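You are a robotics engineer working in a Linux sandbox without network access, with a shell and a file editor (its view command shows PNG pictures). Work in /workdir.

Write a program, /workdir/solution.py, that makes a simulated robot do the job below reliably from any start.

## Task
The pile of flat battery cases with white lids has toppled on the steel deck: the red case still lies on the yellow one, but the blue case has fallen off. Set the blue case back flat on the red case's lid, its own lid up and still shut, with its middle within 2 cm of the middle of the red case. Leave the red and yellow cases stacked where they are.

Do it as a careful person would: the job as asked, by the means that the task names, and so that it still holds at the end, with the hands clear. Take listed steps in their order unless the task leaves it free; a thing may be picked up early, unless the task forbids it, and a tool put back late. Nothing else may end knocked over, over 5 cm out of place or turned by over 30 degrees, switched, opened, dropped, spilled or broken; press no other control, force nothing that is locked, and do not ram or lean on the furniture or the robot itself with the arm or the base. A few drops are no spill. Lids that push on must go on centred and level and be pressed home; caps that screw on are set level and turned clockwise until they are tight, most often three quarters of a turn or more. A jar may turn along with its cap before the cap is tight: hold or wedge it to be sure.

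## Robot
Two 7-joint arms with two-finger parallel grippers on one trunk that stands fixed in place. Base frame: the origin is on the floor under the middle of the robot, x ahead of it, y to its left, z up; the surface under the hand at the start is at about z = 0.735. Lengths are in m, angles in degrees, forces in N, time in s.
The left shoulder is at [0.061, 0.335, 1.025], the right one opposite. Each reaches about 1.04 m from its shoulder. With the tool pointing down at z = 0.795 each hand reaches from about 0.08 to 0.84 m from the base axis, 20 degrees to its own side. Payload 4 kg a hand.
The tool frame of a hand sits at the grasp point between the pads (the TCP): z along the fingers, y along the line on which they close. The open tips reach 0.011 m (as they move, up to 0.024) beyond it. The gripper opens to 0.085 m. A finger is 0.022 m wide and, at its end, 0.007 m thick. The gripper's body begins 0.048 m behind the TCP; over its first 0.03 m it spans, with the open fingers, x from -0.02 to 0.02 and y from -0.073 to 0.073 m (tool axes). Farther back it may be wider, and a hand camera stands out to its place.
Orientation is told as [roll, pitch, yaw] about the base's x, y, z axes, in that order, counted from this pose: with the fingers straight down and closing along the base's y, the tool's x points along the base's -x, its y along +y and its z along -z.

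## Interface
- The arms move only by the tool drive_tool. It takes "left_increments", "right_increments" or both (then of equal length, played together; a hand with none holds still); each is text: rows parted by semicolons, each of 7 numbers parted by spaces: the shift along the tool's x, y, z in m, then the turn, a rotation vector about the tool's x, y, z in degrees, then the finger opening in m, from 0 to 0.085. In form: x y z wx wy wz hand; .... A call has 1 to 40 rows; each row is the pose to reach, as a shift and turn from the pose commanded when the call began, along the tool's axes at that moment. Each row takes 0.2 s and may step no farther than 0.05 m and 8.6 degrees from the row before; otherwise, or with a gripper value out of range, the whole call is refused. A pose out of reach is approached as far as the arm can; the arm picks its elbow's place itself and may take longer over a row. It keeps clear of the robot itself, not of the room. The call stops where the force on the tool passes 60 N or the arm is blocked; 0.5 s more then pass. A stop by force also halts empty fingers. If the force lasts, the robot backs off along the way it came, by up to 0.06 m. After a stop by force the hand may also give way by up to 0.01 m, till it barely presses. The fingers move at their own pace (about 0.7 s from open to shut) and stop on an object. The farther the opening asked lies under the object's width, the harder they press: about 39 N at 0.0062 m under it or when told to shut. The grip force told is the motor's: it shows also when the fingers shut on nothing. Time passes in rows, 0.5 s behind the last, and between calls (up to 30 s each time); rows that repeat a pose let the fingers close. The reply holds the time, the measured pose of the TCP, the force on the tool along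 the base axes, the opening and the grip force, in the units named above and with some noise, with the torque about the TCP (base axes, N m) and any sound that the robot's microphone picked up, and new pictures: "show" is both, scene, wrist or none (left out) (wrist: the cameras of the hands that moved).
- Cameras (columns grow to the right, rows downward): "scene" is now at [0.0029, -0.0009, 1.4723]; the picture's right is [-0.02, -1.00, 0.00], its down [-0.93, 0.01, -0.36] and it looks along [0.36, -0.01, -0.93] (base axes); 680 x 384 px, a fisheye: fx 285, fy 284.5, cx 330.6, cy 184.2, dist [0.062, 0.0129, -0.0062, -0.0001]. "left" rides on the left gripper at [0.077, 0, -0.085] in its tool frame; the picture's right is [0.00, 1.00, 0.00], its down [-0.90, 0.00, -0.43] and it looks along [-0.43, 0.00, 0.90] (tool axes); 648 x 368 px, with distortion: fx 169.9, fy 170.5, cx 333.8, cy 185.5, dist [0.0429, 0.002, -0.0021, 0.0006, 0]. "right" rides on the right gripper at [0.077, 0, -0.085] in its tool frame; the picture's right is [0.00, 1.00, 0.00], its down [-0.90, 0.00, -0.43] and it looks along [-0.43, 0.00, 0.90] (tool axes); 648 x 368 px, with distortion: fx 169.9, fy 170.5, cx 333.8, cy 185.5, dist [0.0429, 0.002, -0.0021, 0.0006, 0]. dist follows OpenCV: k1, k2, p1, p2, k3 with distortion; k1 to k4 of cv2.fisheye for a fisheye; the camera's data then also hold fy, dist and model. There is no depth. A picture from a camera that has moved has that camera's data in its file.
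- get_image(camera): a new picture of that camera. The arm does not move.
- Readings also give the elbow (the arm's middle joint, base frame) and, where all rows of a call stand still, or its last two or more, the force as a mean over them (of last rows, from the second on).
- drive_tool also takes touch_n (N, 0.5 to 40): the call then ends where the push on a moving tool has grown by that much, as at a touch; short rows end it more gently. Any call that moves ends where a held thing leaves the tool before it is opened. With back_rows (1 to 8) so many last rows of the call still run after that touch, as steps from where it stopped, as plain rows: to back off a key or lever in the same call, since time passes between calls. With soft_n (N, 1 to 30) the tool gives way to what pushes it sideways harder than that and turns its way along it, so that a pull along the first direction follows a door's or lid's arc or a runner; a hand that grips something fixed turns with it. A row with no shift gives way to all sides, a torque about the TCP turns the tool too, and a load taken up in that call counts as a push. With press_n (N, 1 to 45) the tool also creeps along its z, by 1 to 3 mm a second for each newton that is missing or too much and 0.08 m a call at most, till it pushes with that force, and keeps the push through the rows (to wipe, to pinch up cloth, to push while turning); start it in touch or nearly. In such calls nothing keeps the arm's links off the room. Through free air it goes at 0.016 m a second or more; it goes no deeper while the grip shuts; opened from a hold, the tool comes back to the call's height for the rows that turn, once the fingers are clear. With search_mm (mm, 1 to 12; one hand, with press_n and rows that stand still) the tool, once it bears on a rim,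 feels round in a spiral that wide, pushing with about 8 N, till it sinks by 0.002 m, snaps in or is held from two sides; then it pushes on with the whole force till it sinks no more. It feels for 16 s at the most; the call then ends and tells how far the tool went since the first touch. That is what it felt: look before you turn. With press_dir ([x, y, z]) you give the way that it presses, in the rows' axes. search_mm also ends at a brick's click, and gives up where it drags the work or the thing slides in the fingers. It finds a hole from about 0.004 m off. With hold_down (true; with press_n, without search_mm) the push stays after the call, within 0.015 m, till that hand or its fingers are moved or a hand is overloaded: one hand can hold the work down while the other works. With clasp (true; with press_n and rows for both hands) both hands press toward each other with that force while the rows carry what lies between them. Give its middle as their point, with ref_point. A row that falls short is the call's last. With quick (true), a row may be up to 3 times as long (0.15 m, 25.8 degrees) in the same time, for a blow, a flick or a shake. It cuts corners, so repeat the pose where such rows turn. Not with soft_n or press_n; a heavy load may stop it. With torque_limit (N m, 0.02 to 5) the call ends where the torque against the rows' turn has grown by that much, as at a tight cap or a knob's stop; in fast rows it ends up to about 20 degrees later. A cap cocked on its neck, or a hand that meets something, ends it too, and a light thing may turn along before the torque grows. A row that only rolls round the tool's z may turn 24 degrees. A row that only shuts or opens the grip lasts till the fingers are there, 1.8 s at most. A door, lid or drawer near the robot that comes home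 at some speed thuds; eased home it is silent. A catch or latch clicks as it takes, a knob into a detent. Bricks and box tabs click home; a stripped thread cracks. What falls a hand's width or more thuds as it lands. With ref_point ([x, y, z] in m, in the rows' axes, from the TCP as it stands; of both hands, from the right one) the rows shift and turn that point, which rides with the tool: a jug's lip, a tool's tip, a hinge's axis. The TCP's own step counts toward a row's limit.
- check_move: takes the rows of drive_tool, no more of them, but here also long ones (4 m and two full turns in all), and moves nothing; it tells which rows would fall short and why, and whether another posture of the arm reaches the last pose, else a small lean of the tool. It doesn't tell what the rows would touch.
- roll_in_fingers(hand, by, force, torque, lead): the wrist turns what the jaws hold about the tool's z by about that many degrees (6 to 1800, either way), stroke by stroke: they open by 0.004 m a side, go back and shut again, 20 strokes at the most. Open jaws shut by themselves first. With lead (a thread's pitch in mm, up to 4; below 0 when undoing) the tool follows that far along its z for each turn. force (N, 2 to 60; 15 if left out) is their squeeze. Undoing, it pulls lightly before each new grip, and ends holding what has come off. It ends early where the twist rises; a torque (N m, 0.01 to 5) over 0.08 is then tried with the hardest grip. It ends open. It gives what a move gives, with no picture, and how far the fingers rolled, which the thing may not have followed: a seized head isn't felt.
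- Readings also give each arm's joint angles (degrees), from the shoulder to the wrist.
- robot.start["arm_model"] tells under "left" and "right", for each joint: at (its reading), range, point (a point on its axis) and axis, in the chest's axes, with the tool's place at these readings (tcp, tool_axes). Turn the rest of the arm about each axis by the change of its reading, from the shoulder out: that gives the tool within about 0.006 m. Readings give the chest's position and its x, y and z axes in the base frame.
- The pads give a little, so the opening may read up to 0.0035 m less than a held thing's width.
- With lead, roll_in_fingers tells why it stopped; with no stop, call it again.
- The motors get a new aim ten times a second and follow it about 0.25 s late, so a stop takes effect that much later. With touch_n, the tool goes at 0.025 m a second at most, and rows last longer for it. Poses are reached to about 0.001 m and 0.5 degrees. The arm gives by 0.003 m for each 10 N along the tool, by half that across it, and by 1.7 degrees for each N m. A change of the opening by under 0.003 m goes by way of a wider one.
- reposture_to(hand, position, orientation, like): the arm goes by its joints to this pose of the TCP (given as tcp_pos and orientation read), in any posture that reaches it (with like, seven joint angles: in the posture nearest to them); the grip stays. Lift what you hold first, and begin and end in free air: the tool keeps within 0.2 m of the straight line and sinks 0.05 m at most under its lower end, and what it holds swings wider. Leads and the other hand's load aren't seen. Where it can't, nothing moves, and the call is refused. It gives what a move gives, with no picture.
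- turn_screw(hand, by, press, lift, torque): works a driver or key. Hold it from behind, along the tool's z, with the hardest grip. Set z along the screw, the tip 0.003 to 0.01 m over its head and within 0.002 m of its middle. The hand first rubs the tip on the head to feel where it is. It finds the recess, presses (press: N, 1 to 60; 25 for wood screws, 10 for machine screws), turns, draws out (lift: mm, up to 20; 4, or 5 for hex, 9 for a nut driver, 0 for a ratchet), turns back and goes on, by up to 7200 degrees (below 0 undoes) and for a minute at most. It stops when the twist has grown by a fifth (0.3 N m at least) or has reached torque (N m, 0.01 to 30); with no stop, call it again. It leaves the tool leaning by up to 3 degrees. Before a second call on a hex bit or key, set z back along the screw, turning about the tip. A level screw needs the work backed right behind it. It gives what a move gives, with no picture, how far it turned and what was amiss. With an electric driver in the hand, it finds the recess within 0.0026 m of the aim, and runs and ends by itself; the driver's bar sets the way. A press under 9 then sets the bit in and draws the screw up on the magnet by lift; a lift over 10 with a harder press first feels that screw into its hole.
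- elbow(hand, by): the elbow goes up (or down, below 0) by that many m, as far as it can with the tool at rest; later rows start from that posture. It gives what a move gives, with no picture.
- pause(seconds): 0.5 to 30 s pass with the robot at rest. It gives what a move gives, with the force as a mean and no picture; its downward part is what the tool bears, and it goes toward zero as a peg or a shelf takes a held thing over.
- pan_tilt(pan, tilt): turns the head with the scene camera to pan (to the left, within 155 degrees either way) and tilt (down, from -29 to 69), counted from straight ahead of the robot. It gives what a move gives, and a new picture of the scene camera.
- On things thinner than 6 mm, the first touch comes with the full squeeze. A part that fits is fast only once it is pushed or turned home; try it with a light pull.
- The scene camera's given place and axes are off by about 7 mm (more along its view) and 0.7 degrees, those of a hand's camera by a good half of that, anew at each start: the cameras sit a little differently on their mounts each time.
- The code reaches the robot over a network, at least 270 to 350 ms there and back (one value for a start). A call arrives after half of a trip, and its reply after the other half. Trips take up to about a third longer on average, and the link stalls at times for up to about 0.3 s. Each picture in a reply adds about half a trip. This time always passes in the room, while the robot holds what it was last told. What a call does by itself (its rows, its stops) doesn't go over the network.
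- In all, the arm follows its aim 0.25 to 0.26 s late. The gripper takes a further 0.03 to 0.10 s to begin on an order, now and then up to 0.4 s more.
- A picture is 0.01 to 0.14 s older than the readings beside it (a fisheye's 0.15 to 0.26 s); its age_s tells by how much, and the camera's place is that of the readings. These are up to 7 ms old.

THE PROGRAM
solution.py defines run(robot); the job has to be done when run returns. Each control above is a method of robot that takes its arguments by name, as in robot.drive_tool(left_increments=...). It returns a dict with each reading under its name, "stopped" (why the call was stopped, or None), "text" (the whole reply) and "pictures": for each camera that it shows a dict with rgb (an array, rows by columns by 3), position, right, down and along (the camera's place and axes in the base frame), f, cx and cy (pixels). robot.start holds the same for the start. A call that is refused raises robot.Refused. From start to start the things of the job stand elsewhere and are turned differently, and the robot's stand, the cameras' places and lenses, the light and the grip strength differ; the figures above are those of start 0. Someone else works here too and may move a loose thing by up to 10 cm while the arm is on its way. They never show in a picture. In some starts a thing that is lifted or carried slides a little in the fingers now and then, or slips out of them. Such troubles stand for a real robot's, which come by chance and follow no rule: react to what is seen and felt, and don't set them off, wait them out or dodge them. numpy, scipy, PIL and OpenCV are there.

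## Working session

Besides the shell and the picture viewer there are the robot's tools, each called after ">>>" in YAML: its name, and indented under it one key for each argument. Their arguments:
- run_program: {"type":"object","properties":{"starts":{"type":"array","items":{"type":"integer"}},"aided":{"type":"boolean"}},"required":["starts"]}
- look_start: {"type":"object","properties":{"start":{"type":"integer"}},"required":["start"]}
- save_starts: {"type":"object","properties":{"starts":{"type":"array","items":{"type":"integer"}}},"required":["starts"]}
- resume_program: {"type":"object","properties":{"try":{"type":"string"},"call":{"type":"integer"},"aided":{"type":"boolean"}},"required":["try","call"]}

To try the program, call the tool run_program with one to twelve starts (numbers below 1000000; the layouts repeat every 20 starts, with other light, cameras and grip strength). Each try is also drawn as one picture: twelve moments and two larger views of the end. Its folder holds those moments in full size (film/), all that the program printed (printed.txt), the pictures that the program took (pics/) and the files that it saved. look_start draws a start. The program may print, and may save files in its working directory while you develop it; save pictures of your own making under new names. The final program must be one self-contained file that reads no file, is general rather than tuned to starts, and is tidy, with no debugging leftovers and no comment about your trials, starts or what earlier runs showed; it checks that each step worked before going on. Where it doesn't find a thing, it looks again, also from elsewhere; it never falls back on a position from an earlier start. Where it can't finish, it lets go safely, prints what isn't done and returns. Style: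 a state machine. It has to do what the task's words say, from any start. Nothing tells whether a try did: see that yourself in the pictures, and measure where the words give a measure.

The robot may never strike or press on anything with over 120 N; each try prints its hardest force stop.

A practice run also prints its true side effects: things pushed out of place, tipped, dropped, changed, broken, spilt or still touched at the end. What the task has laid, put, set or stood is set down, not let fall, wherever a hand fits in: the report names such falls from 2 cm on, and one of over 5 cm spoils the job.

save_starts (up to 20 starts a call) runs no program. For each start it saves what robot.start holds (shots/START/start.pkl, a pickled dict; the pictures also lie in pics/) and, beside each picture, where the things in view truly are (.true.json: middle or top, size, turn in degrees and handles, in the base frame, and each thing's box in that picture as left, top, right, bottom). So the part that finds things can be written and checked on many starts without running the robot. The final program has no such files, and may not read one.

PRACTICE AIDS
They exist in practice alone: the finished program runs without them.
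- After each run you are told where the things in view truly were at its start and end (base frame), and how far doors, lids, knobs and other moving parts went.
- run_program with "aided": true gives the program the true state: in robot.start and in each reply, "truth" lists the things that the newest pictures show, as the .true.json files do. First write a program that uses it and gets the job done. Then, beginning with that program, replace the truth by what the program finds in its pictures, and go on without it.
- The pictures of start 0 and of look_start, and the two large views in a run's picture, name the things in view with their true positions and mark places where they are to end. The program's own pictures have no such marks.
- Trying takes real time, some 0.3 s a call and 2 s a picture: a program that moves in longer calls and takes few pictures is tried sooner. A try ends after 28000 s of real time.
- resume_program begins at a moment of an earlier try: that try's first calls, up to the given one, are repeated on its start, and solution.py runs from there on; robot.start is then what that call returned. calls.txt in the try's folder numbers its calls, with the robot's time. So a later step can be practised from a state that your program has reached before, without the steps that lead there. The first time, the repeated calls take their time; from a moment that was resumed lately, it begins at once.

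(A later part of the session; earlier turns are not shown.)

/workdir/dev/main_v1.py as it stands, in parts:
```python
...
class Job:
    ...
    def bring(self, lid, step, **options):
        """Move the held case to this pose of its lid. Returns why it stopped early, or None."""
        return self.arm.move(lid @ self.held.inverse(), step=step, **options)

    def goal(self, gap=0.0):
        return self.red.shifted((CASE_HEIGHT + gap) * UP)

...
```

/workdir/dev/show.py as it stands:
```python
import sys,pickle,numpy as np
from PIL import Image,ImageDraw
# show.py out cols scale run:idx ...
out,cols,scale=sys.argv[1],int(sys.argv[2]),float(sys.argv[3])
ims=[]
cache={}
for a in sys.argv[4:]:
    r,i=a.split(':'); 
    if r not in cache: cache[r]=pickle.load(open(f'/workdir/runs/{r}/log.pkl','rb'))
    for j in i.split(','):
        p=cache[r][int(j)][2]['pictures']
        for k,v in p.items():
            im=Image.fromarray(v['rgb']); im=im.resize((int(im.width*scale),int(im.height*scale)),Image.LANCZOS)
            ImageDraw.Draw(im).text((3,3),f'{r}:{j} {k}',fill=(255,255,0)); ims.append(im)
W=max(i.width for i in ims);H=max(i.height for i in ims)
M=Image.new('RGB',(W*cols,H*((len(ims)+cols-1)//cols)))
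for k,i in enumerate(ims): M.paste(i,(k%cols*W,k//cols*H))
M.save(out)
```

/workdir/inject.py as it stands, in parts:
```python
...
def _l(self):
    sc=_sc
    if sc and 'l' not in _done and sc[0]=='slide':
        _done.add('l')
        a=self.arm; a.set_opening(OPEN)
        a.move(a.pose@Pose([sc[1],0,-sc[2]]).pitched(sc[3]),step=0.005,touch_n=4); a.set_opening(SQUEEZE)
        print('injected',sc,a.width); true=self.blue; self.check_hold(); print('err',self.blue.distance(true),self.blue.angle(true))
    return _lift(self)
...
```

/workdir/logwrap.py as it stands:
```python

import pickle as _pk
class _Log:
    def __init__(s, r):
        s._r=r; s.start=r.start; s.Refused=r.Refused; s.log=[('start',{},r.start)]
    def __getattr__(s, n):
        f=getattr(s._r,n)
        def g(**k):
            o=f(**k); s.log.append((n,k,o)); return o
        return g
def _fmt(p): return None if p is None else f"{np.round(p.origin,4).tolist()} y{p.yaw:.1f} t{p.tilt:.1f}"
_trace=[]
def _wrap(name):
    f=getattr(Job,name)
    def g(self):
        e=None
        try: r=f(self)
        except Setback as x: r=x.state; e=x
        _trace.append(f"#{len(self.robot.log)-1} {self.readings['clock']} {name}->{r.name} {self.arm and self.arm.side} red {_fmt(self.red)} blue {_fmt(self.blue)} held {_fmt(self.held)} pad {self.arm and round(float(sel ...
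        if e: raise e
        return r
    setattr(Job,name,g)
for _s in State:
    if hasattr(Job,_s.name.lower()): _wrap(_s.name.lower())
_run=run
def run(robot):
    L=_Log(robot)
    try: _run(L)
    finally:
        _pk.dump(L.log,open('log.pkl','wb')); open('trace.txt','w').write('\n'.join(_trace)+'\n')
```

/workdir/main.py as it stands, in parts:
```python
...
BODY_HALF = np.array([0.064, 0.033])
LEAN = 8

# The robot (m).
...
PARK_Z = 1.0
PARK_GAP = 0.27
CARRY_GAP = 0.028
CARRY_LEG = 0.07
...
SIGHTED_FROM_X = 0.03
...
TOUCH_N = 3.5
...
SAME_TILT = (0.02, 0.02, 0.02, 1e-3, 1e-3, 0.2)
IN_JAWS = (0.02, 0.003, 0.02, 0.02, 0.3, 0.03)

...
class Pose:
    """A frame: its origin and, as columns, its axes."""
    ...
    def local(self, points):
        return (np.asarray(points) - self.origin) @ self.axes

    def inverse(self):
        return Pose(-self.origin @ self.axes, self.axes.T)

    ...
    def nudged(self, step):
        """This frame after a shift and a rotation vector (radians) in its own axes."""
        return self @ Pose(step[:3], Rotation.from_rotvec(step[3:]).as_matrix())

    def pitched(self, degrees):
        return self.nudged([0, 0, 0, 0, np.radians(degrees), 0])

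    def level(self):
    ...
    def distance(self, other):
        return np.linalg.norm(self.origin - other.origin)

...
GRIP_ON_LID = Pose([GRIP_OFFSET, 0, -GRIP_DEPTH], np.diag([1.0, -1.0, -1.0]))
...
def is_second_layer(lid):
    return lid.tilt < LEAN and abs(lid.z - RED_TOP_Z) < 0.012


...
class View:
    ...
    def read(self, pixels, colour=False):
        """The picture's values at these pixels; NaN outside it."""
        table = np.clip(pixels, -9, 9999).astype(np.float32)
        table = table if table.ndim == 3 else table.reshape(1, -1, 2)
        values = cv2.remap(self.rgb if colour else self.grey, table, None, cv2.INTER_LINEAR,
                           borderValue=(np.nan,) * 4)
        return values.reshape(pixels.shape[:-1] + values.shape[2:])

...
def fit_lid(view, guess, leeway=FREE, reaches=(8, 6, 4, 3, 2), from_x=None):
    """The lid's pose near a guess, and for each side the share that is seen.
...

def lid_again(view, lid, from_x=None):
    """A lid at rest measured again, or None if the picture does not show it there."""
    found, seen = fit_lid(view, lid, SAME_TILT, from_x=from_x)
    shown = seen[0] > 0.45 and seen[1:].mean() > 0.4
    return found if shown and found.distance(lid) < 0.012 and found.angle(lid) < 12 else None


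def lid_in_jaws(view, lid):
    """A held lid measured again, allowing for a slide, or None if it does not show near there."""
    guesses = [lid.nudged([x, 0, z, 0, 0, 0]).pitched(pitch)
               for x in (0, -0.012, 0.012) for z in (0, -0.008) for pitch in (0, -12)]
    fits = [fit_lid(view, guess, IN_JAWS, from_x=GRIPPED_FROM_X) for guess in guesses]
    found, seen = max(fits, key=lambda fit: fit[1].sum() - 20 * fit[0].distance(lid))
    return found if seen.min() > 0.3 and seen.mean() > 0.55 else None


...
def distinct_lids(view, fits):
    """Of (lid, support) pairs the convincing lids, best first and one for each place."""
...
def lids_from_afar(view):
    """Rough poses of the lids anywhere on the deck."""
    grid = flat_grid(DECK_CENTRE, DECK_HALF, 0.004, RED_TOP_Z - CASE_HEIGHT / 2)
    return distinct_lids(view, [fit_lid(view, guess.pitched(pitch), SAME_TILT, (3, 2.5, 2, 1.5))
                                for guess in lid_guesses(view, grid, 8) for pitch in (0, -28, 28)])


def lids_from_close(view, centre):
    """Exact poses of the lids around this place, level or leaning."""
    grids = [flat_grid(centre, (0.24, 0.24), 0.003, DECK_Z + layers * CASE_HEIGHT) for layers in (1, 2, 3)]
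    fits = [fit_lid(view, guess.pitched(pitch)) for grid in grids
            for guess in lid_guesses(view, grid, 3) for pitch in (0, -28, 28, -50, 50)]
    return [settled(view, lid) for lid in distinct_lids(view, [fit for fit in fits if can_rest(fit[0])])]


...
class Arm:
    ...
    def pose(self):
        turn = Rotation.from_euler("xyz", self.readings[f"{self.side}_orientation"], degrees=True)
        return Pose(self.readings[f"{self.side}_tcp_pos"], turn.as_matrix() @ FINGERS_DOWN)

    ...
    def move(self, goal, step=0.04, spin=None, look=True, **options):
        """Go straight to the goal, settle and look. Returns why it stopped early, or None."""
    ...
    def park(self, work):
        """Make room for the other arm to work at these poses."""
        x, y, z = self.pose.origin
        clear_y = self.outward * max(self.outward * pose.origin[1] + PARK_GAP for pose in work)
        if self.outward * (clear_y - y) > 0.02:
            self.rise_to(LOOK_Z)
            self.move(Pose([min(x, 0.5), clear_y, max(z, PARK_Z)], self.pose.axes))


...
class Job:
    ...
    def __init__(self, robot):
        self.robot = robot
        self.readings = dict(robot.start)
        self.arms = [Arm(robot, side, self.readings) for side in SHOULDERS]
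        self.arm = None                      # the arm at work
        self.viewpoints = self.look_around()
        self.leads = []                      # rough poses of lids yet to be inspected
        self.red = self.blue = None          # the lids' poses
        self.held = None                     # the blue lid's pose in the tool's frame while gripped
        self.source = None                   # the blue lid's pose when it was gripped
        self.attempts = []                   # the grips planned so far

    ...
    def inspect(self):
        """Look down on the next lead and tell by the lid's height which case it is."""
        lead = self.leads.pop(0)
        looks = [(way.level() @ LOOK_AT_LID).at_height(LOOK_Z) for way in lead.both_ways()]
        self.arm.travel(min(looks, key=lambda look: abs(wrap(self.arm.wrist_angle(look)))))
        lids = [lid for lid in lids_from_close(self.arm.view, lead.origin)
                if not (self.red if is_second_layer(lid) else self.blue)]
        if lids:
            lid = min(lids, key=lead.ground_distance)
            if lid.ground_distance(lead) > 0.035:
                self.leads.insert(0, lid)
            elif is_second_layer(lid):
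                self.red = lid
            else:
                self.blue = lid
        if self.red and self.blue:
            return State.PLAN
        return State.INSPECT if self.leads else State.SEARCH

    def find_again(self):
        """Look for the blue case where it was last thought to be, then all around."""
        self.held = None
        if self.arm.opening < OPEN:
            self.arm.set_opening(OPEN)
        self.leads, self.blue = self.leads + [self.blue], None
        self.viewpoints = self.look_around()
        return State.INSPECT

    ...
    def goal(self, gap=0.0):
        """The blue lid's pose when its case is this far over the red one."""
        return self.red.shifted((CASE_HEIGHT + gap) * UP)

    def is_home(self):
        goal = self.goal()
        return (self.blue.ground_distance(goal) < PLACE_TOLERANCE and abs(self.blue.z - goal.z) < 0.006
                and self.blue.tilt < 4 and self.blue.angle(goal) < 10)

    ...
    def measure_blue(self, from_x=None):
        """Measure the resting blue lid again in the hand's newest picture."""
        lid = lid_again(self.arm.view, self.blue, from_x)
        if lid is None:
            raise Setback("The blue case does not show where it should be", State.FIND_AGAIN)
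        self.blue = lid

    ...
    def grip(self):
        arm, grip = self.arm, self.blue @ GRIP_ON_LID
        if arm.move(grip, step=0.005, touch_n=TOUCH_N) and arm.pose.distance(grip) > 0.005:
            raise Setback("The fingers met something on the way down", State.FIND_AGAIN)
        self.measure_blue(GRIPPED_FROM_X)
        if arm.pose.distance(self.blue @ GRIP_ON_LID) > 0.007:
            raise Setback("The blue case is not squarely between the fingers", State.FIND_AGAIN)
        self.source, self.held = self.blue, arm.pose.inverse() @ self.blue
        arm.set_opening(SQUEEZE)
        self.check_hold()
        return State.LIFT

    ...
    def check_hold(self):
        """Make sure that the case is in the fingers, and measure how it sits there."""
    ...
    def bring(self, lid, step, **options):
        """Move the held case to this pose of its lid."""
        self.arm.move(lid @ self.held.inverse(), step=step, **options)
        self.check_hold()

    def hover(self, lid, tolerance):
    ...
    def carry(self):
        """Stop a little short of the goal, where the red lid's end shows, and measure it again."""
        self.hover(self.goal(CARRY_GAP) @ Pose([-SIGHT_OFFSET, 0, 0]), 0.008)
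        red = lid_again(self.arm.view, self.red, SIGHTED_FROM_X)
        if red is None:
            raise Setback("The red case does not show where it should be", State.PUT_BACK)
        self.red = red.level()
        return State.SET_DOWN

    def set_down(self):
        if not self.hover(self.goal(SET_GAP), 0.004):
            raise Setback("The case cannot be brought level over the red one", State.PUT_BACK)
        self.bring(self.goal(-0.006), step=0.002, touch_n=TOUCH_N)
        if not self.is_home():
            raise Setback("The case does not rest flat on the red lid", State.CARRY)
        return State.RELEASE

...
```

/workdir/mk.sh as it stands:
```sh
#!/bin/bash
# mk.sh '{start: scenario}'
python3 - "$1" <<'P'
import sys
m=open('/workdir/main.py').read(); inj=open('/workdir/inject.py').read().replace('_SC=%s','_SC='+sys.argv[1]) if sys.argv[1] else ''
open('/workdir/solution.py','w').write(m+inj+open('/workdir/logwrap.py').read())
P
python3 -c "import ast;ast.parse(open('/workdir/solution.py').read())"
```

```bash
cd /workdir && sed -n 7,10p runs/009_start6/trace.txt | cut -c1-170; grep -B2 -A5 'release->FIND' runs/009_start19/trace.txt | cut -c1-190; n=$(grep 'release->FIND' runs/009_start19/trace.txt | sed 's/#\([0-9]*\).*/\1/'); k=$(grep -m1 'inspect->SEARCH' runs/009_start6/trace.txt | sed 's/#\([0-9]*\).*/\1/'); python3 dev/show.py /tmp/a.png 2 1.3 009_start6:$k,$((k+1)) 009_start19:$((n-1)),$n
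```

```text
#11 29.5 lift->CARRY right red [0.4659, 0.1204, 0.7956] y89.8 t0.0 blue [0.4686, -0.1059, 0.7749] y129.8 t0.6 held [-0.033, 0.0001, -0.0099] y0.3 t0.6 pad 1.0 stop=None
#14 38.2 carry->FIND_AGAIN right red [0.4659, 0.1204, 0.7956] y89.8 t0.0 blue [0.4974, 0.0556, 0.8526] y101.1 t0.1 held [-0.0329, 0.0001, -0.01] y0.4 t0.7 pad 1.0 stop=No
#15 40.2 find_again->INSPECT right red [0.4659, 0.1204, 0.7956] y89.8 t0.0 blue None held None pad 1.0 stop=None
#17 44.1 inspect->SEARCH right red [0.4659, 0.1204, 0.7956] y89.8 t0.0 blue None held None pad 1.0 stop=None
#33 83.0 carry->SET_DOWN right red [0.6383, 0.0383, 0.8012] y-89.9 t0.0 blue [0.6396, 0.0752, 0.8525] y-90.5 t0.2 held [-0.0378, 0.0001, -0.0089] y-0.4 t1.1 pad 0.97 stop=None
#35 88.7 set_down->RELEASE right red [0.6383, 0.0383, 0.8012] y-89.9 t0.0 blue [0.6383, 0.0392, 0.8259] y-89.9 t0.4 held [-0.0382, 0.0, -0.0089] y-0.4 t1.2 pad 0.97 stop=None
#37 92.7 release->FIND_AGAIN right red [0.6383, 0.0383, 0.8012] y-89.9 t0.0 blue [0.6384, 0.0387, 0.8249] y-90.4 t0.0 held None pad 0.97 stop=None
#37 92.7 find_again->INSPECT right red [0.6383, 0.0383, 0.8012] y-89.9 t0.0 blue None held None pad 0.97 stop=None
#40 102.1 inspect->PLAN right red [0.6383, 0.0383, 0.8012] y-89.9 t0.0 blue [0.6403, 0.042, 0.8261] y89.5 t0.0 held None pad 0.97 stop=None
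#41 102.1 plan->APPROACH right red [0.6383, 0.0383, 0.8012] y90.1 t0.0 blue [0.6403, 0.042, 0.8261] y89.5 t0.0 held None pad 0.97 stop=None
#44 109.5 approach->VERIFY right red [0.6383, 0.0383, 0.8012] y90.1 t0.0 blue [0.6391, 0.0425, 0.8253] y89.5 t0.0 held None pad 0.97 stop=None
#45 111.5 verify->DONE right red [0.6388, 0.042, 0.7953] y90.1 t0.0 blue [0.6391, 0.0425, 0.8253] y89.5 t0.0 held None pad 0.97 stop=None
```

View /tmp/a.png

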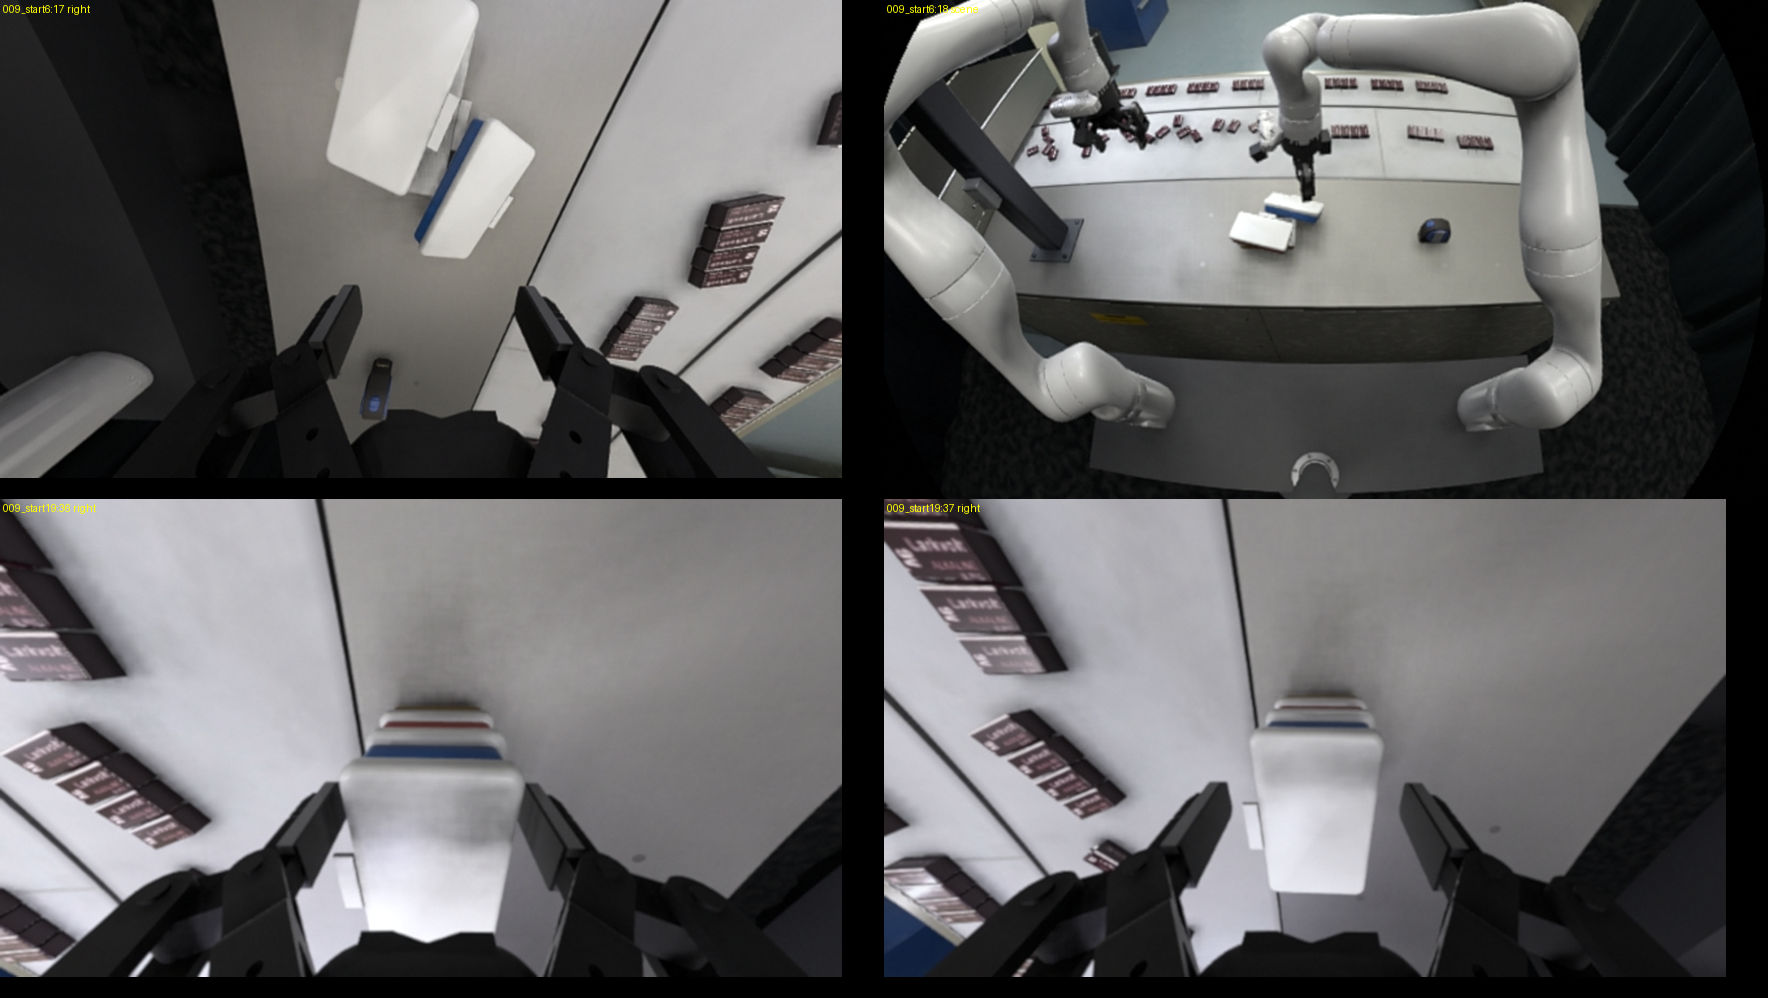

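```bash
cd /workdir && python3 - <<'E'
s=open('main.py').read()
def rep(a,b,n=1):
    global s
    assert s.count(a)==n,(a,s.count(a))
    s=s.replace(a,b)
rep('''    def pitched(self, degrees):
        return self.nudged([0, 0, 0, 0, np.radians(degrees), 0])
''','''    def leaned(self, pitch, roll=0):
        return self.nudged([0, 0, 0, *np.radians([roll, pitch, 0])])
''')
rep('''    return distinct_lids(view, [fit_lid(view, guess.pitched(pitch), SAME_TILT, (3, 2.5, 2, 1.5))
                                for guess in lid_guesses(view, grid, 8) for pitch in (0, -28, 28)])
''','''    return distinct_lids(view, [fit_lid(view, guess.leaned(*lean), SAME_TILT, (3, 2.5, 2, 1.5))
                                for guess in lid_guesses(view, grid, 8) for lean in LEANS])
''')
rep('''    fits = [fit_lid(view, guess.pitched(pitch)) for grid in grids
            for guess in lid_guesses(view, grid, 3) for pitch in (0, -28, 28, -50, 50)]
''','''    fits = [fit_lid(view, guess.leaned(*lean))
            for grid in grids for guess in lid_guesses(view, grid, 3) for lean in LEANS]
''')
rep('.pitched(pitch)','.leaned(pitch)')
rep('LEAN = 8\n','''
# A case counts as level below this tilt; else it may lean by about this pitch and roll (degrees).
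LEVEL_TILT = 8
LEANS = ((0, 0), (-28, 0), (28, 0), (-50, 0), (50, 0), (0, -40), (0, 40))
''')
s=s.replace('tilt < LEAN ','tilt < LEVEL_TILT ')
rep('''IN_JAWS = (''','''SAME_PLANE = (0.02, 0.02, 1e-4, 1e-3, 1e-3, 0.2)
IN_JAWS = (''')
rep('''def lid_again(view, lid, from_x=None):''','''def lid_again(view, lid, leeway, from_x=None):''')
rep('fit_lid(view, lid, SAME_TILT, from_x=from_x)','fit_lid(view, lid, leeway, from_x=from_x)')
rep('lid_again(self.arm.view, self.blue, from_x)','lid_again(self.arm.view, self.blue, SAME_TILT, from_x)')
rep('lid_again(self.arm.view, self.red, SIGHTED_FROM_X)','lid_again(self.arm.view, self.red, SAME_PLANE, SIGHTED_FROM_X)')
rep('PARK_GAP = 0.27\n','PARK_GAP = 0.32\nPARK_LIMIT = 0.5\n')
rep('''        clear_y = self.outward * max(self.outward * pose.origin[1] + PARK_GAP for pose in work)
''','''        outermost = max(self.outward * pose.origin[1] for pose in work)
        clear_y = self.outward * min(outermost + PARK_GAP, PARK_LIMIT)
''')
rep('Pose([min(x, 0.5), clear_y','Pose([min(x, PARK_LIMIT), clear_y')
rep('''                if not (self.red if is_second_layer(lid) else self.blue)]''','''                if is_second_layer(lid) or not self.blue]''')
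rep('''        """Look for the blue case where it was last thought to be, then all around."""''','''        """Look for both cases where they were last thought to be, then all around."""''')
rep('self.leads, self.blue = self.leads + [self.blue], None','self.leads, self.blue = (self.leads or [self.red]) + [self.blue], None')
rep('abs(self.blue.z - goal.z) < 0.006','abs(self.blue.z - goal.z) < 0.008')
rep('arm.pose.distance(grip) > 0.005:','arm.pose.distance(grip) > 0.009:')
rep('''        if arm.pose.distance(self.blue @ GRIP_ON_LID) > 0.007:
''','''        along, across, _ = np.abs((self.blue @ GRIP_ON_LID).local(arm.pose.origin))
        if along > 0.006 or across > 0.005:
''')
rep('self.source, self.held = self.blue, arm','self.source, self.held = self.source or self.blue, arm')
rep("pose when it was gripped","pose when it was first gripped")
rep('''        """Move the held case to this pose of its lid."""
        self.arm.move(lid @ self.held.inverse(), step=step, **options)
        self.check_hold()
''','''        """Move the held case to this pose of its lid. Returns why it stopped early, or None."""
        stopped = self.arm.move(lid @ self.held.inverse(), step=step, **options)
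        self.check_hold()
        return stopped
''')
rep('''        self.bring(self.goal(-0.006), step=0.002, touch_n=TOUCH_N)
        if not self.is_home():
''','''        touched = self.bring(self.goal(-0.010), step=0.002, touch_n=TOUCH_N)
        if not (touched and self.is_home()):
''')
open('main.py','w').write(s)
t=open('inject.py').read().replace('.pitched(','.leaned('); open('inject.py','w').write(t)
E
./mk.sh "{6:('drop',0.065,(0.03,0,0)),1:('drop',0.06,(-0.03,0,0)),4:('drop',0.045,(0.02,0,0)),9:('red',(0.015,-0.02,0)),18:('drop',0.095),15:('drop',0.11)}"; (cd dev; python3 e4.py | awk '{print}' | cut -c1-150 | head -60)
```

```text
004_start0 afar [(8, 0, -0.02), (4, 0, 0.1)] [(2, 0), (8, 0)] [(2, 0)]
004_start10 afar [(10, 0, -0.07), (15, 0, 0.09)] [(2, 0), (12, 0)] [(2, 0)]
004_start11 afar [(10, 0, 0.01), (8, 0, 0.09)] [(3, 0)] [(5, 0)]
004_start15 afar [(11, 0, 0.0), (10, 0, 0.03)] [(2, 0), (10, 0)] [(2, 0)]
004_start6 afar [(7, 0, -0.01), (6, 0, 0.05)] [(2, 0), (10, 0)] [(3, 0)]
004_start7 afar [(28, 0, -0.02), (26, 0, 0.13)] [(2, 0), (8, 0)] [(4, 0)]
005_start12 afar [(12, 0, -0.04), (15, 40, 0.0)] [(2, 0), (8, 0)] [(2, 0)]
005_start13 afar [(16, 0, -0.01), (16, 0, 0.08)] [(2, 0), (9, 0)] [(2, 0)]
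005_start15 afar [(11, 0, 0.0), (9, 0, 0.03)] [(2, 0), (10, 0)] [(2, 0)]
005_start16 afar [(23, 0, 0.02), (21, 0, 0.07)] [(1, 0)] [(1, 0)]
005_start17 afar [(26, 0, -0.0), (25, 0, 0.06)] [(2, 0)] [(2, 0)]
005_start18 afar [(10, 0, 0.09), (12, 0, -0.0)] [(3, 0)] [(4, 0)]
005_start20 afar [(14, 0, -0.05), (10, 0, 0.11)] [(2, 0), (9, 0)] [(3, 0)]
005_start21 afar [(13, 0, -0.03), (10, 0, 0.07)] [(9, 0), (4, 0)] [(3, 0)]
005_start22 afar [(22, 0, -0.03), (18, 0, 0.1)] [(1, 0), (7, 0)] [(1, 0)]
005_start23 afar [(7, 0, -0.03), (3, 0, 0.1)] [(3, 0), (9, 0)] [(3, 0)]
005_start24 afar [(20, 0, -0.1), (17, 0, 0.09)] [(2, 0), (7, 0)] [(2, 0)]
005_start25 afar [(20, 0, 0.01), (21, 0, 0.11)] [(5, 0)] [(6, 0)]
007_start1 afar [(9, 0, -0.02), (9, 0, 0.05)] [(3, 0), (10, 0)] [(3, 0)]
007_start2 afar [(10, 0, -0.02), (4, 0, 0.12)] [(1, 0), (10, 0)] [(1, 0)]
007_start3 afar [(12, 0, -0.02), (9, 0, 0.14)] [(2, 0), (8, 0)] [(2, 0)]
007_start4 afar [(11, 0, -0.06), (5, 0, 0.11)] [(2, 0), (9, 0)] [(2, 0)]
007_start5 afar [(19, 0, 0.01), (21, 0, 0.13)] [(1, 0)] [(2, 0)]
007_start6 afar [(8, 0, -0.01), (6, 0, 0.05)] [(3, 0), (10, 0)] [(3, 0)]
007_start8 afar [(24, 0, 0.04), (14, 0, -0.04)] [(4, 0), (8, 0)] [(4, 0)]
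007_start9 afar [(9, 0, 0.0), (7, 0, 0.04)] [(3, 0), (12, 0)] [(2, 0)]
16 left []
17 scene [(array([0.534, 0.203, 0.792]), 0)]
18 left [(array([0.513, 0.192, 0.803]), 0)]
19 right []
20 scene [(array([0.533, 0.203, 0.793]), 0)]
21 scene [(array([0.52 , 0.203, 0.796]), 0)]
22 scene [(array([0.539, 0.198, 0.794]), 0)]
23 left [(array([0.511, 0.192, 0.805]), 0), (array([0.551, 0.058, 0.792]), 28)]
24 right [(array([0.554, 0.054, 0.802]), 28)]
25 scene [(array([0.532, 0.203, 0.795]), 0), (array([0.586, 0.07 , 0.779]), 28)]
26 scene [(array([0.522, 0.203, 0.794]), 0)]
27 scene [(array([0.54 , 0.198, 0.793]), 0), (array([0.593, 0.065, 0.781]), 28)]
```

>>> run_program:
  starts: [6,1,4,9,18,15]

```text
start 6: the program ran to its end; ended at 98 s after 41 calls; force stops 0; side effects: none; picture: runs/010_start6/film.png
truly, at the start (base frame, m): battery case middle [0.47, -0.102, 0.748], turned 130.0 degrees; battery case middle [0.465, 0.118, 0.778], turned 90.0 degrees; case lid middle [0.47, 0.118, 0.79], turned 90.0 degrees; case lid middle [0.47, 0.118, 0.76], turned 90.0 degrees; tape measure middle [0.465, -0.282, 0.768], turned 90.0 degrees; battery case middle [0.465, 0.118, 0.748], turned 90.0 degrees; case lid middle [0.474, -0.099, 0.76], turned 130.0 degrees; block battery middle [0.827, 0.09, 0.744], turned 114.0 degrees; block battery middle [0.845, 0.181, 0.744], turned 35.0 degrees; block battery middle [0.85, 0.254, 0.744], turned 72.0 degrees; block battery middle [0.839, 0.065, 0.744], turned 115.0 degrees
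truly, at the end (base frame, m): battery case middle [0.464, 0.119, 0.808], turned 88.0 degrees; battery case middle [0.463, 0.118, 0.778], turned 88.0 degrees; case lid middle [0.468, 0.119, 0.82], turned 88.0 degrees; case lid middle [0.468, 0.118, 0.79], turned 88.0 degrees; case lid middle [0.47, 0.118, 0.76], turned 90.0 degrees; battery case middle [0.465, 0.118, 0.748], turned 90.0 degrees; tape measure middle [0.465, -0.282, 0.768], turned 90.0 degrees; block battery middle [0.827, 0.09, 0.744], turned 114.0 degrees; block battery middle [0.825, -0.308, 0.744], turned 84.0 degrees; block battery middle [0.823, -0.336, 0.744], turned 85.0 degrees; block battery middle [0.829, -0.28, 0.744], turned 84.0 degrees; block battery middle [0.82, -0.363, 0.744], turned 84.0 degrees; block battery middle [0.822, -0.08, 0.744], turned 93.0 degrees; block battery middle [0.798, -0.433, 0.744], turned 90.0 degrees; block battery middle [0.839, 0.065, 0.744], turned 115.0 degrees; block battery middle [0.822, -0.108, 0.744], turned 93.0 degrees
injected ('drop', 0.065, (0.03, 0, 0)) 0.0646
The fingers are empty (opening 0.065 m); next: FIND_AGAIN
Done: the blue case lies shut on the red one, 2 mm off its middle.

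start 1: the program ran to its end; ended at 101 s after 31 calls; force stops 0; side effects: case was dropped, not set down; case doesn't lie flat; picture: runs/010_start1/film.png
truly, at the start (base frame, m): battery case middle [0.394, -0.18, 0.748], turned 130.0 degrees; battery case middle [0.389, 0.04, 0.778], turned 90.0 degrees; case lid middle [0.394, 0.04, 0.79], turned 90.0 degrees; tape measure middle [0.389, -0.36, 0.768], turned 90.0 degrees; case lid middle [0.394, 0.04, 0.76], turned 90.0 degrees; battery case middle [0.389, 0.04, 0.748], turned 90.0 degrees; case lid middle [0.398, -0.177, 0.76], turned 130.0 degrees; block battery middle [0.877, 0.09, 0.744], turned 114.0 degrees; block battery middle [0.889, 0.065, 0.744], turned 115.0 degrees; block battery middle [0.871, -0.052, 0.744], turned 93.0 degrees; block battery middle [0.899, 0.039, 0.744], turned 113.0 degrees; block battery middle [0.895, 0.181, 0.744], turned 35.0 degrees
truly, at the end (base frame, m): battery case middle [0.389, 0.04, 0.778], turned 90.0 degrees; case lid middle [0.393, 0.04, 0.79], turned 90.0 degrees; case lid middle [0.394, 0.04, 0.76], turned 90.0 degrees; battery case middle [0.389, 0.04, 0.748], turned 90.0 degrees; tape measure middle [0.389, -0.36, 0.768], turned 90.0 degrees; block battery middle [0.874, -0.135, 0.744], turned 94.0 degrees; block battery middle [0.872, -0.108, 0.744], turned 93.0 degrees; block battery middle [0.872, -0.08, 0.744], turned 93.0 degrees; block battery middle [0.877, 0.09, 0.744], turned 114.0 degrees; block battery middle [0.871, -0.052, 0.744], turned 93.0 degrees; block battery middle [0.895, 0.181, 0.744], turned 35.0 degrees; block battery middle [0.879, -0.28, 0.744], turned 84.0 degrees; block battery middle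 [0.875, -0.308, 0.744], turned 84.0 degrees; block battery middle [0.889, 0.065, 0.744], turned 115.0 degrees; block battery middle [0.9, 0.254, 0.744], turned 72.0 degrees; block battery middle [0.873, -0.335, 0.744], turned 85.0 degrees
truly, parts that move: camera light switch turns from -25 (shut) to 25 (open) degrees: 25 at the start, 25 to 25 on the way, 25 at the end
injected ('drop', 0.06, (-0.03, 0, 0)) 0.0643
The fingers are empty (opening 0.064 m); next: FIND_AGAIN
The blue case is not to be seen; next: FAILED
Not done: the blue case is not confirmed to lie flat and centred on the red one.

start 4: the program ran to its end; ended at 112 s after 39 calls; force stops 0; side effects: none; picture: runs/010_start4/film.png
truly, at the start (base frame, m): battery case middle [0.47, -0.229, 0.748], turned 130.0 degrees; battery case middle [0.465, -0.009, 0.778], turned 90.0 degrees; tape measure middle [0.465, -0.409, 0.768], turned 90.0 degrees; case lid middle [0.47, -0.009, 0.79], turned 90.0 degrees; case lid middle [0.474, -0.226, 0.76], turned 130.0 degrees; block battery middle [0.797, -0.383, 0.744], turned 90.0 degrees; block battery middle [0.798, -0.411, 0.744], turned 90.0 degrees; block battery middle [0.798, -0.439, 0.744], turned 90.0 degrees; block battery middle [0.797, -0.467, 0.744], turned 90.0 degrees; case lid middle [0.47, -0.009, 0.76], turned 90.0 degrees; block battery middle [0.82, -0.313, 0.744], turned 84.0 degrees; battery case middle [0.465, -0.009, 0.748], turned 90.0 degrees; block battery middle [0.823, -0.286, 0.744], turned 85.0 degrees; block battery middle [0.825, -0.258, 0.744], turned 84.0 degrees; block battery middle [0.829, -0.23, 0.744], turned 84.0 degrees; block battery middle [0.824, -0.085, 0.744], turned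 94.0 degrees
truly, at the end (base frame, m): battery case middle [0.467, -0.008, 0.808], turned 90.0 degrees; battery case middle [0.465, -0.008, 0.778], turned 90.0 degrees; case lid middle [0.471, -0.008, 0.82], turned 90.0 degrees; case lid middle [0.47, -0.008, 0.79], turned 90.0 degrees; case lid middle [0.47, -0.009, 0.76], turned 90.0 degrees; battery case middle [0.465, -0.009, 0.748], turned 90.0 degrees; tape measure middle [0.465, -0.409, 0.768], turned 90.0 degrees; block battery middle [0.822, -0.058, 0.744], turned 93.0 degrees; block battery middle [0.824, -0.085, 0.744], turned 94.0 degrees; block battery middle [0.822, -0.03, 0.744], turned 93.0 degrees; block battery middle [0.821, -0.002, 0.744], turned 93.0 degrees; block battery middle [0.829, -0.23, 0.744], turned 84.0 degrees; block battery middle [0.825, -0.258, 0.744], turned 84.0 degrees; block battery middle [0.823, -0.286, 0.744], turned 85.0 degrees
injected ('drop', 0.045, (0.02, 0, 0)) 0.0648
The fingers are empty (opening 0.065 m); next: FIND_AGAIN
Done: the blue case lies shut on the red one, 2 mm off its middle.

start 9: the program ran to its end; ended at 115 s after 45 calls; force stops 0; side effects: none; picture: runs/010_start9/film.png
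truly, at the start (base frame, m): battery case middle [0.349, -0.13, 0.748], turned 130.0 degrees; battery case middle [0.344, 0.09, 0.778], turned 90.0 degrees; case lid middle [0.349, 0.09, 0.79], turned 90.0 degrees; case lid middle [0.349, 0.09, 0.76], turned 90.0 degrees; battery case middle [0.344, 0.09, 0.748], turned 90.0 degrees; tape measure middle [0.344, -0.31, 0.768], turned 90.0 degrees; case lid middle [0.353, -0.127, 0.76], turned 130.0 degrees; block battery middle [0.827, 0.14, 0.744], turned 114.0 degrees; block battery middle [0.839, 0.115, 0.744], turned 115.0 degrees; block battery middle [0.845, 0.231, 0.744], turned 35.0 degrees; block battery middle [0.849, 0.089, 0.744], turned 113.0 degrees; block battery middle [0.821, -0.002, 0.744], turned 93.0 degrees; block battery middle [0.862, 0.064, 0.744], turned 114.0 degrees; block battery middle [0.822, -0.03, 0.744], turned 93.0 degrees; block battery middle [0.85, 0.304, 0.744], turned 72.0 degrees; block battery middle [0.822, -0.058, 0.744], turned 93.0 degrees
truly, at the end (base frame, m): battery case middle [0.346, 0.091, 0.808], turned 89.0 degrees; battery case middle [0.344, 0.09, 0.778], turned 90.0 degrees; case lid middle [0.351, 0.091, 0.82], turned 89.0 degrees; case lid middle [0.349, 0.09, 0.79], turned 90.0 degrees; case lid middle [0.349, 0.09, 0.76], turned 90.0 degrees; battery case middle [0.344, 0.09, 0.748], turned 90.0 degrees; tape measure middle [0.344, -0.31, 0.768], turned 90.0 degrees; camera light switch middle [0.376, 0.766, 1.02], turned to 25.0 degrees (shut -25.0, open 25.0); block battery middle [0.815, 0.417, 0.744], turned 125.0 degrees; block battery middle [0.832, 0.457, 0.744], turned 40.0 degrees; block battery middle [0.815, 0.579, 0.744], turned 152.0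 degrees; block battery middle [0.84, 0.531, 0.744], turned 55.0 degrees; block battery middle [0.858, 0.354, 0.744], turned 80.0 degrees; block battery middle [0.85, 0.304, 0.744], turned 72.0 degrees
truly, parts that move: camera light switch turns from -25 (shut) to 25 (open) degrees: 25 at the start, 25 to 25 on the way, 25 at the end
injected ('red', (0.015, -0.02, 0))
The red case does not show where it should be; next: PUT_BACK
Done: the blue case lies shut on the red one, 3 mm off its middle.

start 18: the program ran to its end; ended at 88 s after 30 calls; force stops 0; side effects: case tipped; case was dropped, not set down; case doesn't lie flat; picture: runs/010_start18/film.png
truly, at the start (base frame, m): battery case middle [0.47, -0.054, 0.748], turned 130.0 degrees; battery case middle [0.465, 0.166, 0.778], turned 90.0 degrees; case lid middle [0.474, -0.051, 0.76], turned 130.0 degrees; tape measure middle [0.465, -0.234, 0.768], turned 90.0 degrees; case lid middle [0.47, 0.166, 0.79], turned 90.0 degrees; case lid middle [0.47, 0.166, 0.76], turned 90.0 degrees; battery case middle [0.465, 0.166, 0.748], turned 90.0 degrees; block battery middle [0.822, -0.108, 0.744], turned 93.0 degrees; block battery middle [0.822, -0.08, 0.744], turned 93.0 degrees; block battery middle [0.824, -0.136, 0.744], turned 94.0 degrees; block battery middle [0.821, -0.052, 0.744], turned 93.0 degrees; block battery middle [0.815, 0.367, 0.744], turned 125.0 degrees; block battery middle [0.829, -0.28, 0.744], turned 84.0 degrees; block battery middle [0.832, 0.407, 0.744], turned 40.0 degrees; block battery middle [0.849, 0.038, 0.744], turned 113.0 degrees; block battery middle [0.825, -0.308, 0.744], turned 84.0 degrees
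truly, at the end (base frame, m): battery case middle [0.429, 0.019, 0.77], turned 106.0 degrees; battery case middle [0.465, 0.166, 0.778], turned 90.0 degrees; case lid middle [0.469, 0.166, 0.79], turned 90.0 degrees; case lid middle [0.47, 0.166, 0.76], turned 90.0 degrees; tape measure middle [0.465, -0.234, 0.768], turned 90.0 degrees; battery case middle [0.465, 0.166, 0.748], turned 90.0 degrees; case lid middle [0.418, 0.016, 0.776], turned 106.0 degrees; block battery middle [0.824, -0.136, 0.744], turned 94.0 degrees; block battery middle [0.822, -0.108, 0.744], turned 93.0 degrees; block battery middle [0.827, 0.09, 0.744], turned 114.0 degrees; block battery middle [0.822, -0.08, 0.744], turned 93.0 degrees; block battery middle [0.845, 0.181, 0.744], turned 35.0 degrees; block battery middle [0.821, -0.052, 0.744], turned 93.0 degrees; block battery middle [0.829, -0.28, 0.744], turned 84.0 degrees; block battery middle [0.85, 0.254, 0.744], turned 72.0 degrees; block battery middle [0.839, 0.065, 0.744], turned 115.0 degrees
truly, parts that move: camera light switch turns from -25 (shut) to 25 (open) degrees: 25 at the start, 25 to 25 on the way, 25 at the end
injected ('drop', 0.095) 0.0645
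The fingers are empty (opening 0.065 m); next: FIND_AGAIN
The blue case is not to be seen; next: FAILED
Not done: the blue case is not confirmed to lie flat and centred on the red one.

start 15: the program ran to its end; ended at 94 s after 37 calls; force stops 0; side effects: none; picture: runs/010_start15/film.png
truly, at the start (base frame, m): battery case middle [0.342, -0.13, 0.748], turned 130.0 degrees; battery case middle [0.337, 0.09, 0.778], turned 90.0 degrees; case lid middle [0.342, 0.09, 0.79], turned 90.0 degrees; case lid middle [0.342, 0.09, 0.76], turned 90.0 degrees; battery case middle [0.337, 0.09, 0.748], turned 90.0 degrees; tape measure middle [0.337, -0.31, 0.768], turned 90.0 degrees; case lid middle [0.346, -0.127, 0.76], turned 130.0 degrees; block battery middle [0.797, -0.383, 0.744], turned 90.0 degrees; block battery middle [0.798, -0.411, 0.744], turned 90.0 degrees; block battery middle [0.82, -0.313, 0.744], turned 84.0 degrees; block battery middle [0.823, -0.286, 0.744], turned 85.0 degrees; block battery middle [0.827, 0.14, 0.744], turned 114.0 degrees; block battery middle [0.798, -0.439, 0.744], turned 90.0 degrees; block battery middle [0.825, -0.258, 0.744], turned 84.0 degrees; block battery middle [0.829, -0.23, 0.744], turned 84.0 degrees; block battery middle [0.797, -0.467, 0.744], turned 90.0 degrees
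truly, at the end (base frame, m): battery case middle [0.337, 0.09, 0.808], turned -91.0 degrees; battery case middle [0.337, 0.091, 0.778], turned 90.0 degrees; case lid middle [0.332, 0.09, 0.82], turned -91.0 degrees; case lid middle [0.342, 0.091, 0.79], turned 90.0 degrees; case lid middle [0.342, 0.09, 0.76], turned 90.0 degrees; battery case middle [0.337, 0.09, 0.748], turned 90.0 degrees; camera light switch middle [0.376, 0.766, 1.02], turned to 25.0 degrees (shut -25.0, open 25.0); block battery middle [0.815, 0.417, 0.744], turned 125.0 degrees; block battery middle [0.832, 0.457, 0.744], turned 40.0 degrees; block battery middle [0.815, 0.579, 0.744], turned 152.0 degrees; block battery middle [0.84, 0.531, 0.744], turned 55.0 degrees; block battery middle [0.858, 0.354, 0.744], turned 80.0 degrees; block battery middle [0.85, 0.304, 0.744], turned 72.0 degrees
truly, parts that move: camera light switch turns from -25 (shut) to 25 (open) degrees: 25 at the start, 25 to 25 on the way, 25 at the end
injected ('drop', 0.11) 0.0646
The fingers are empty (opening 0.065 m); next: FIND_AGAIN
Done: the blue case lies shut on the red one, 2 mm off its middle.
```

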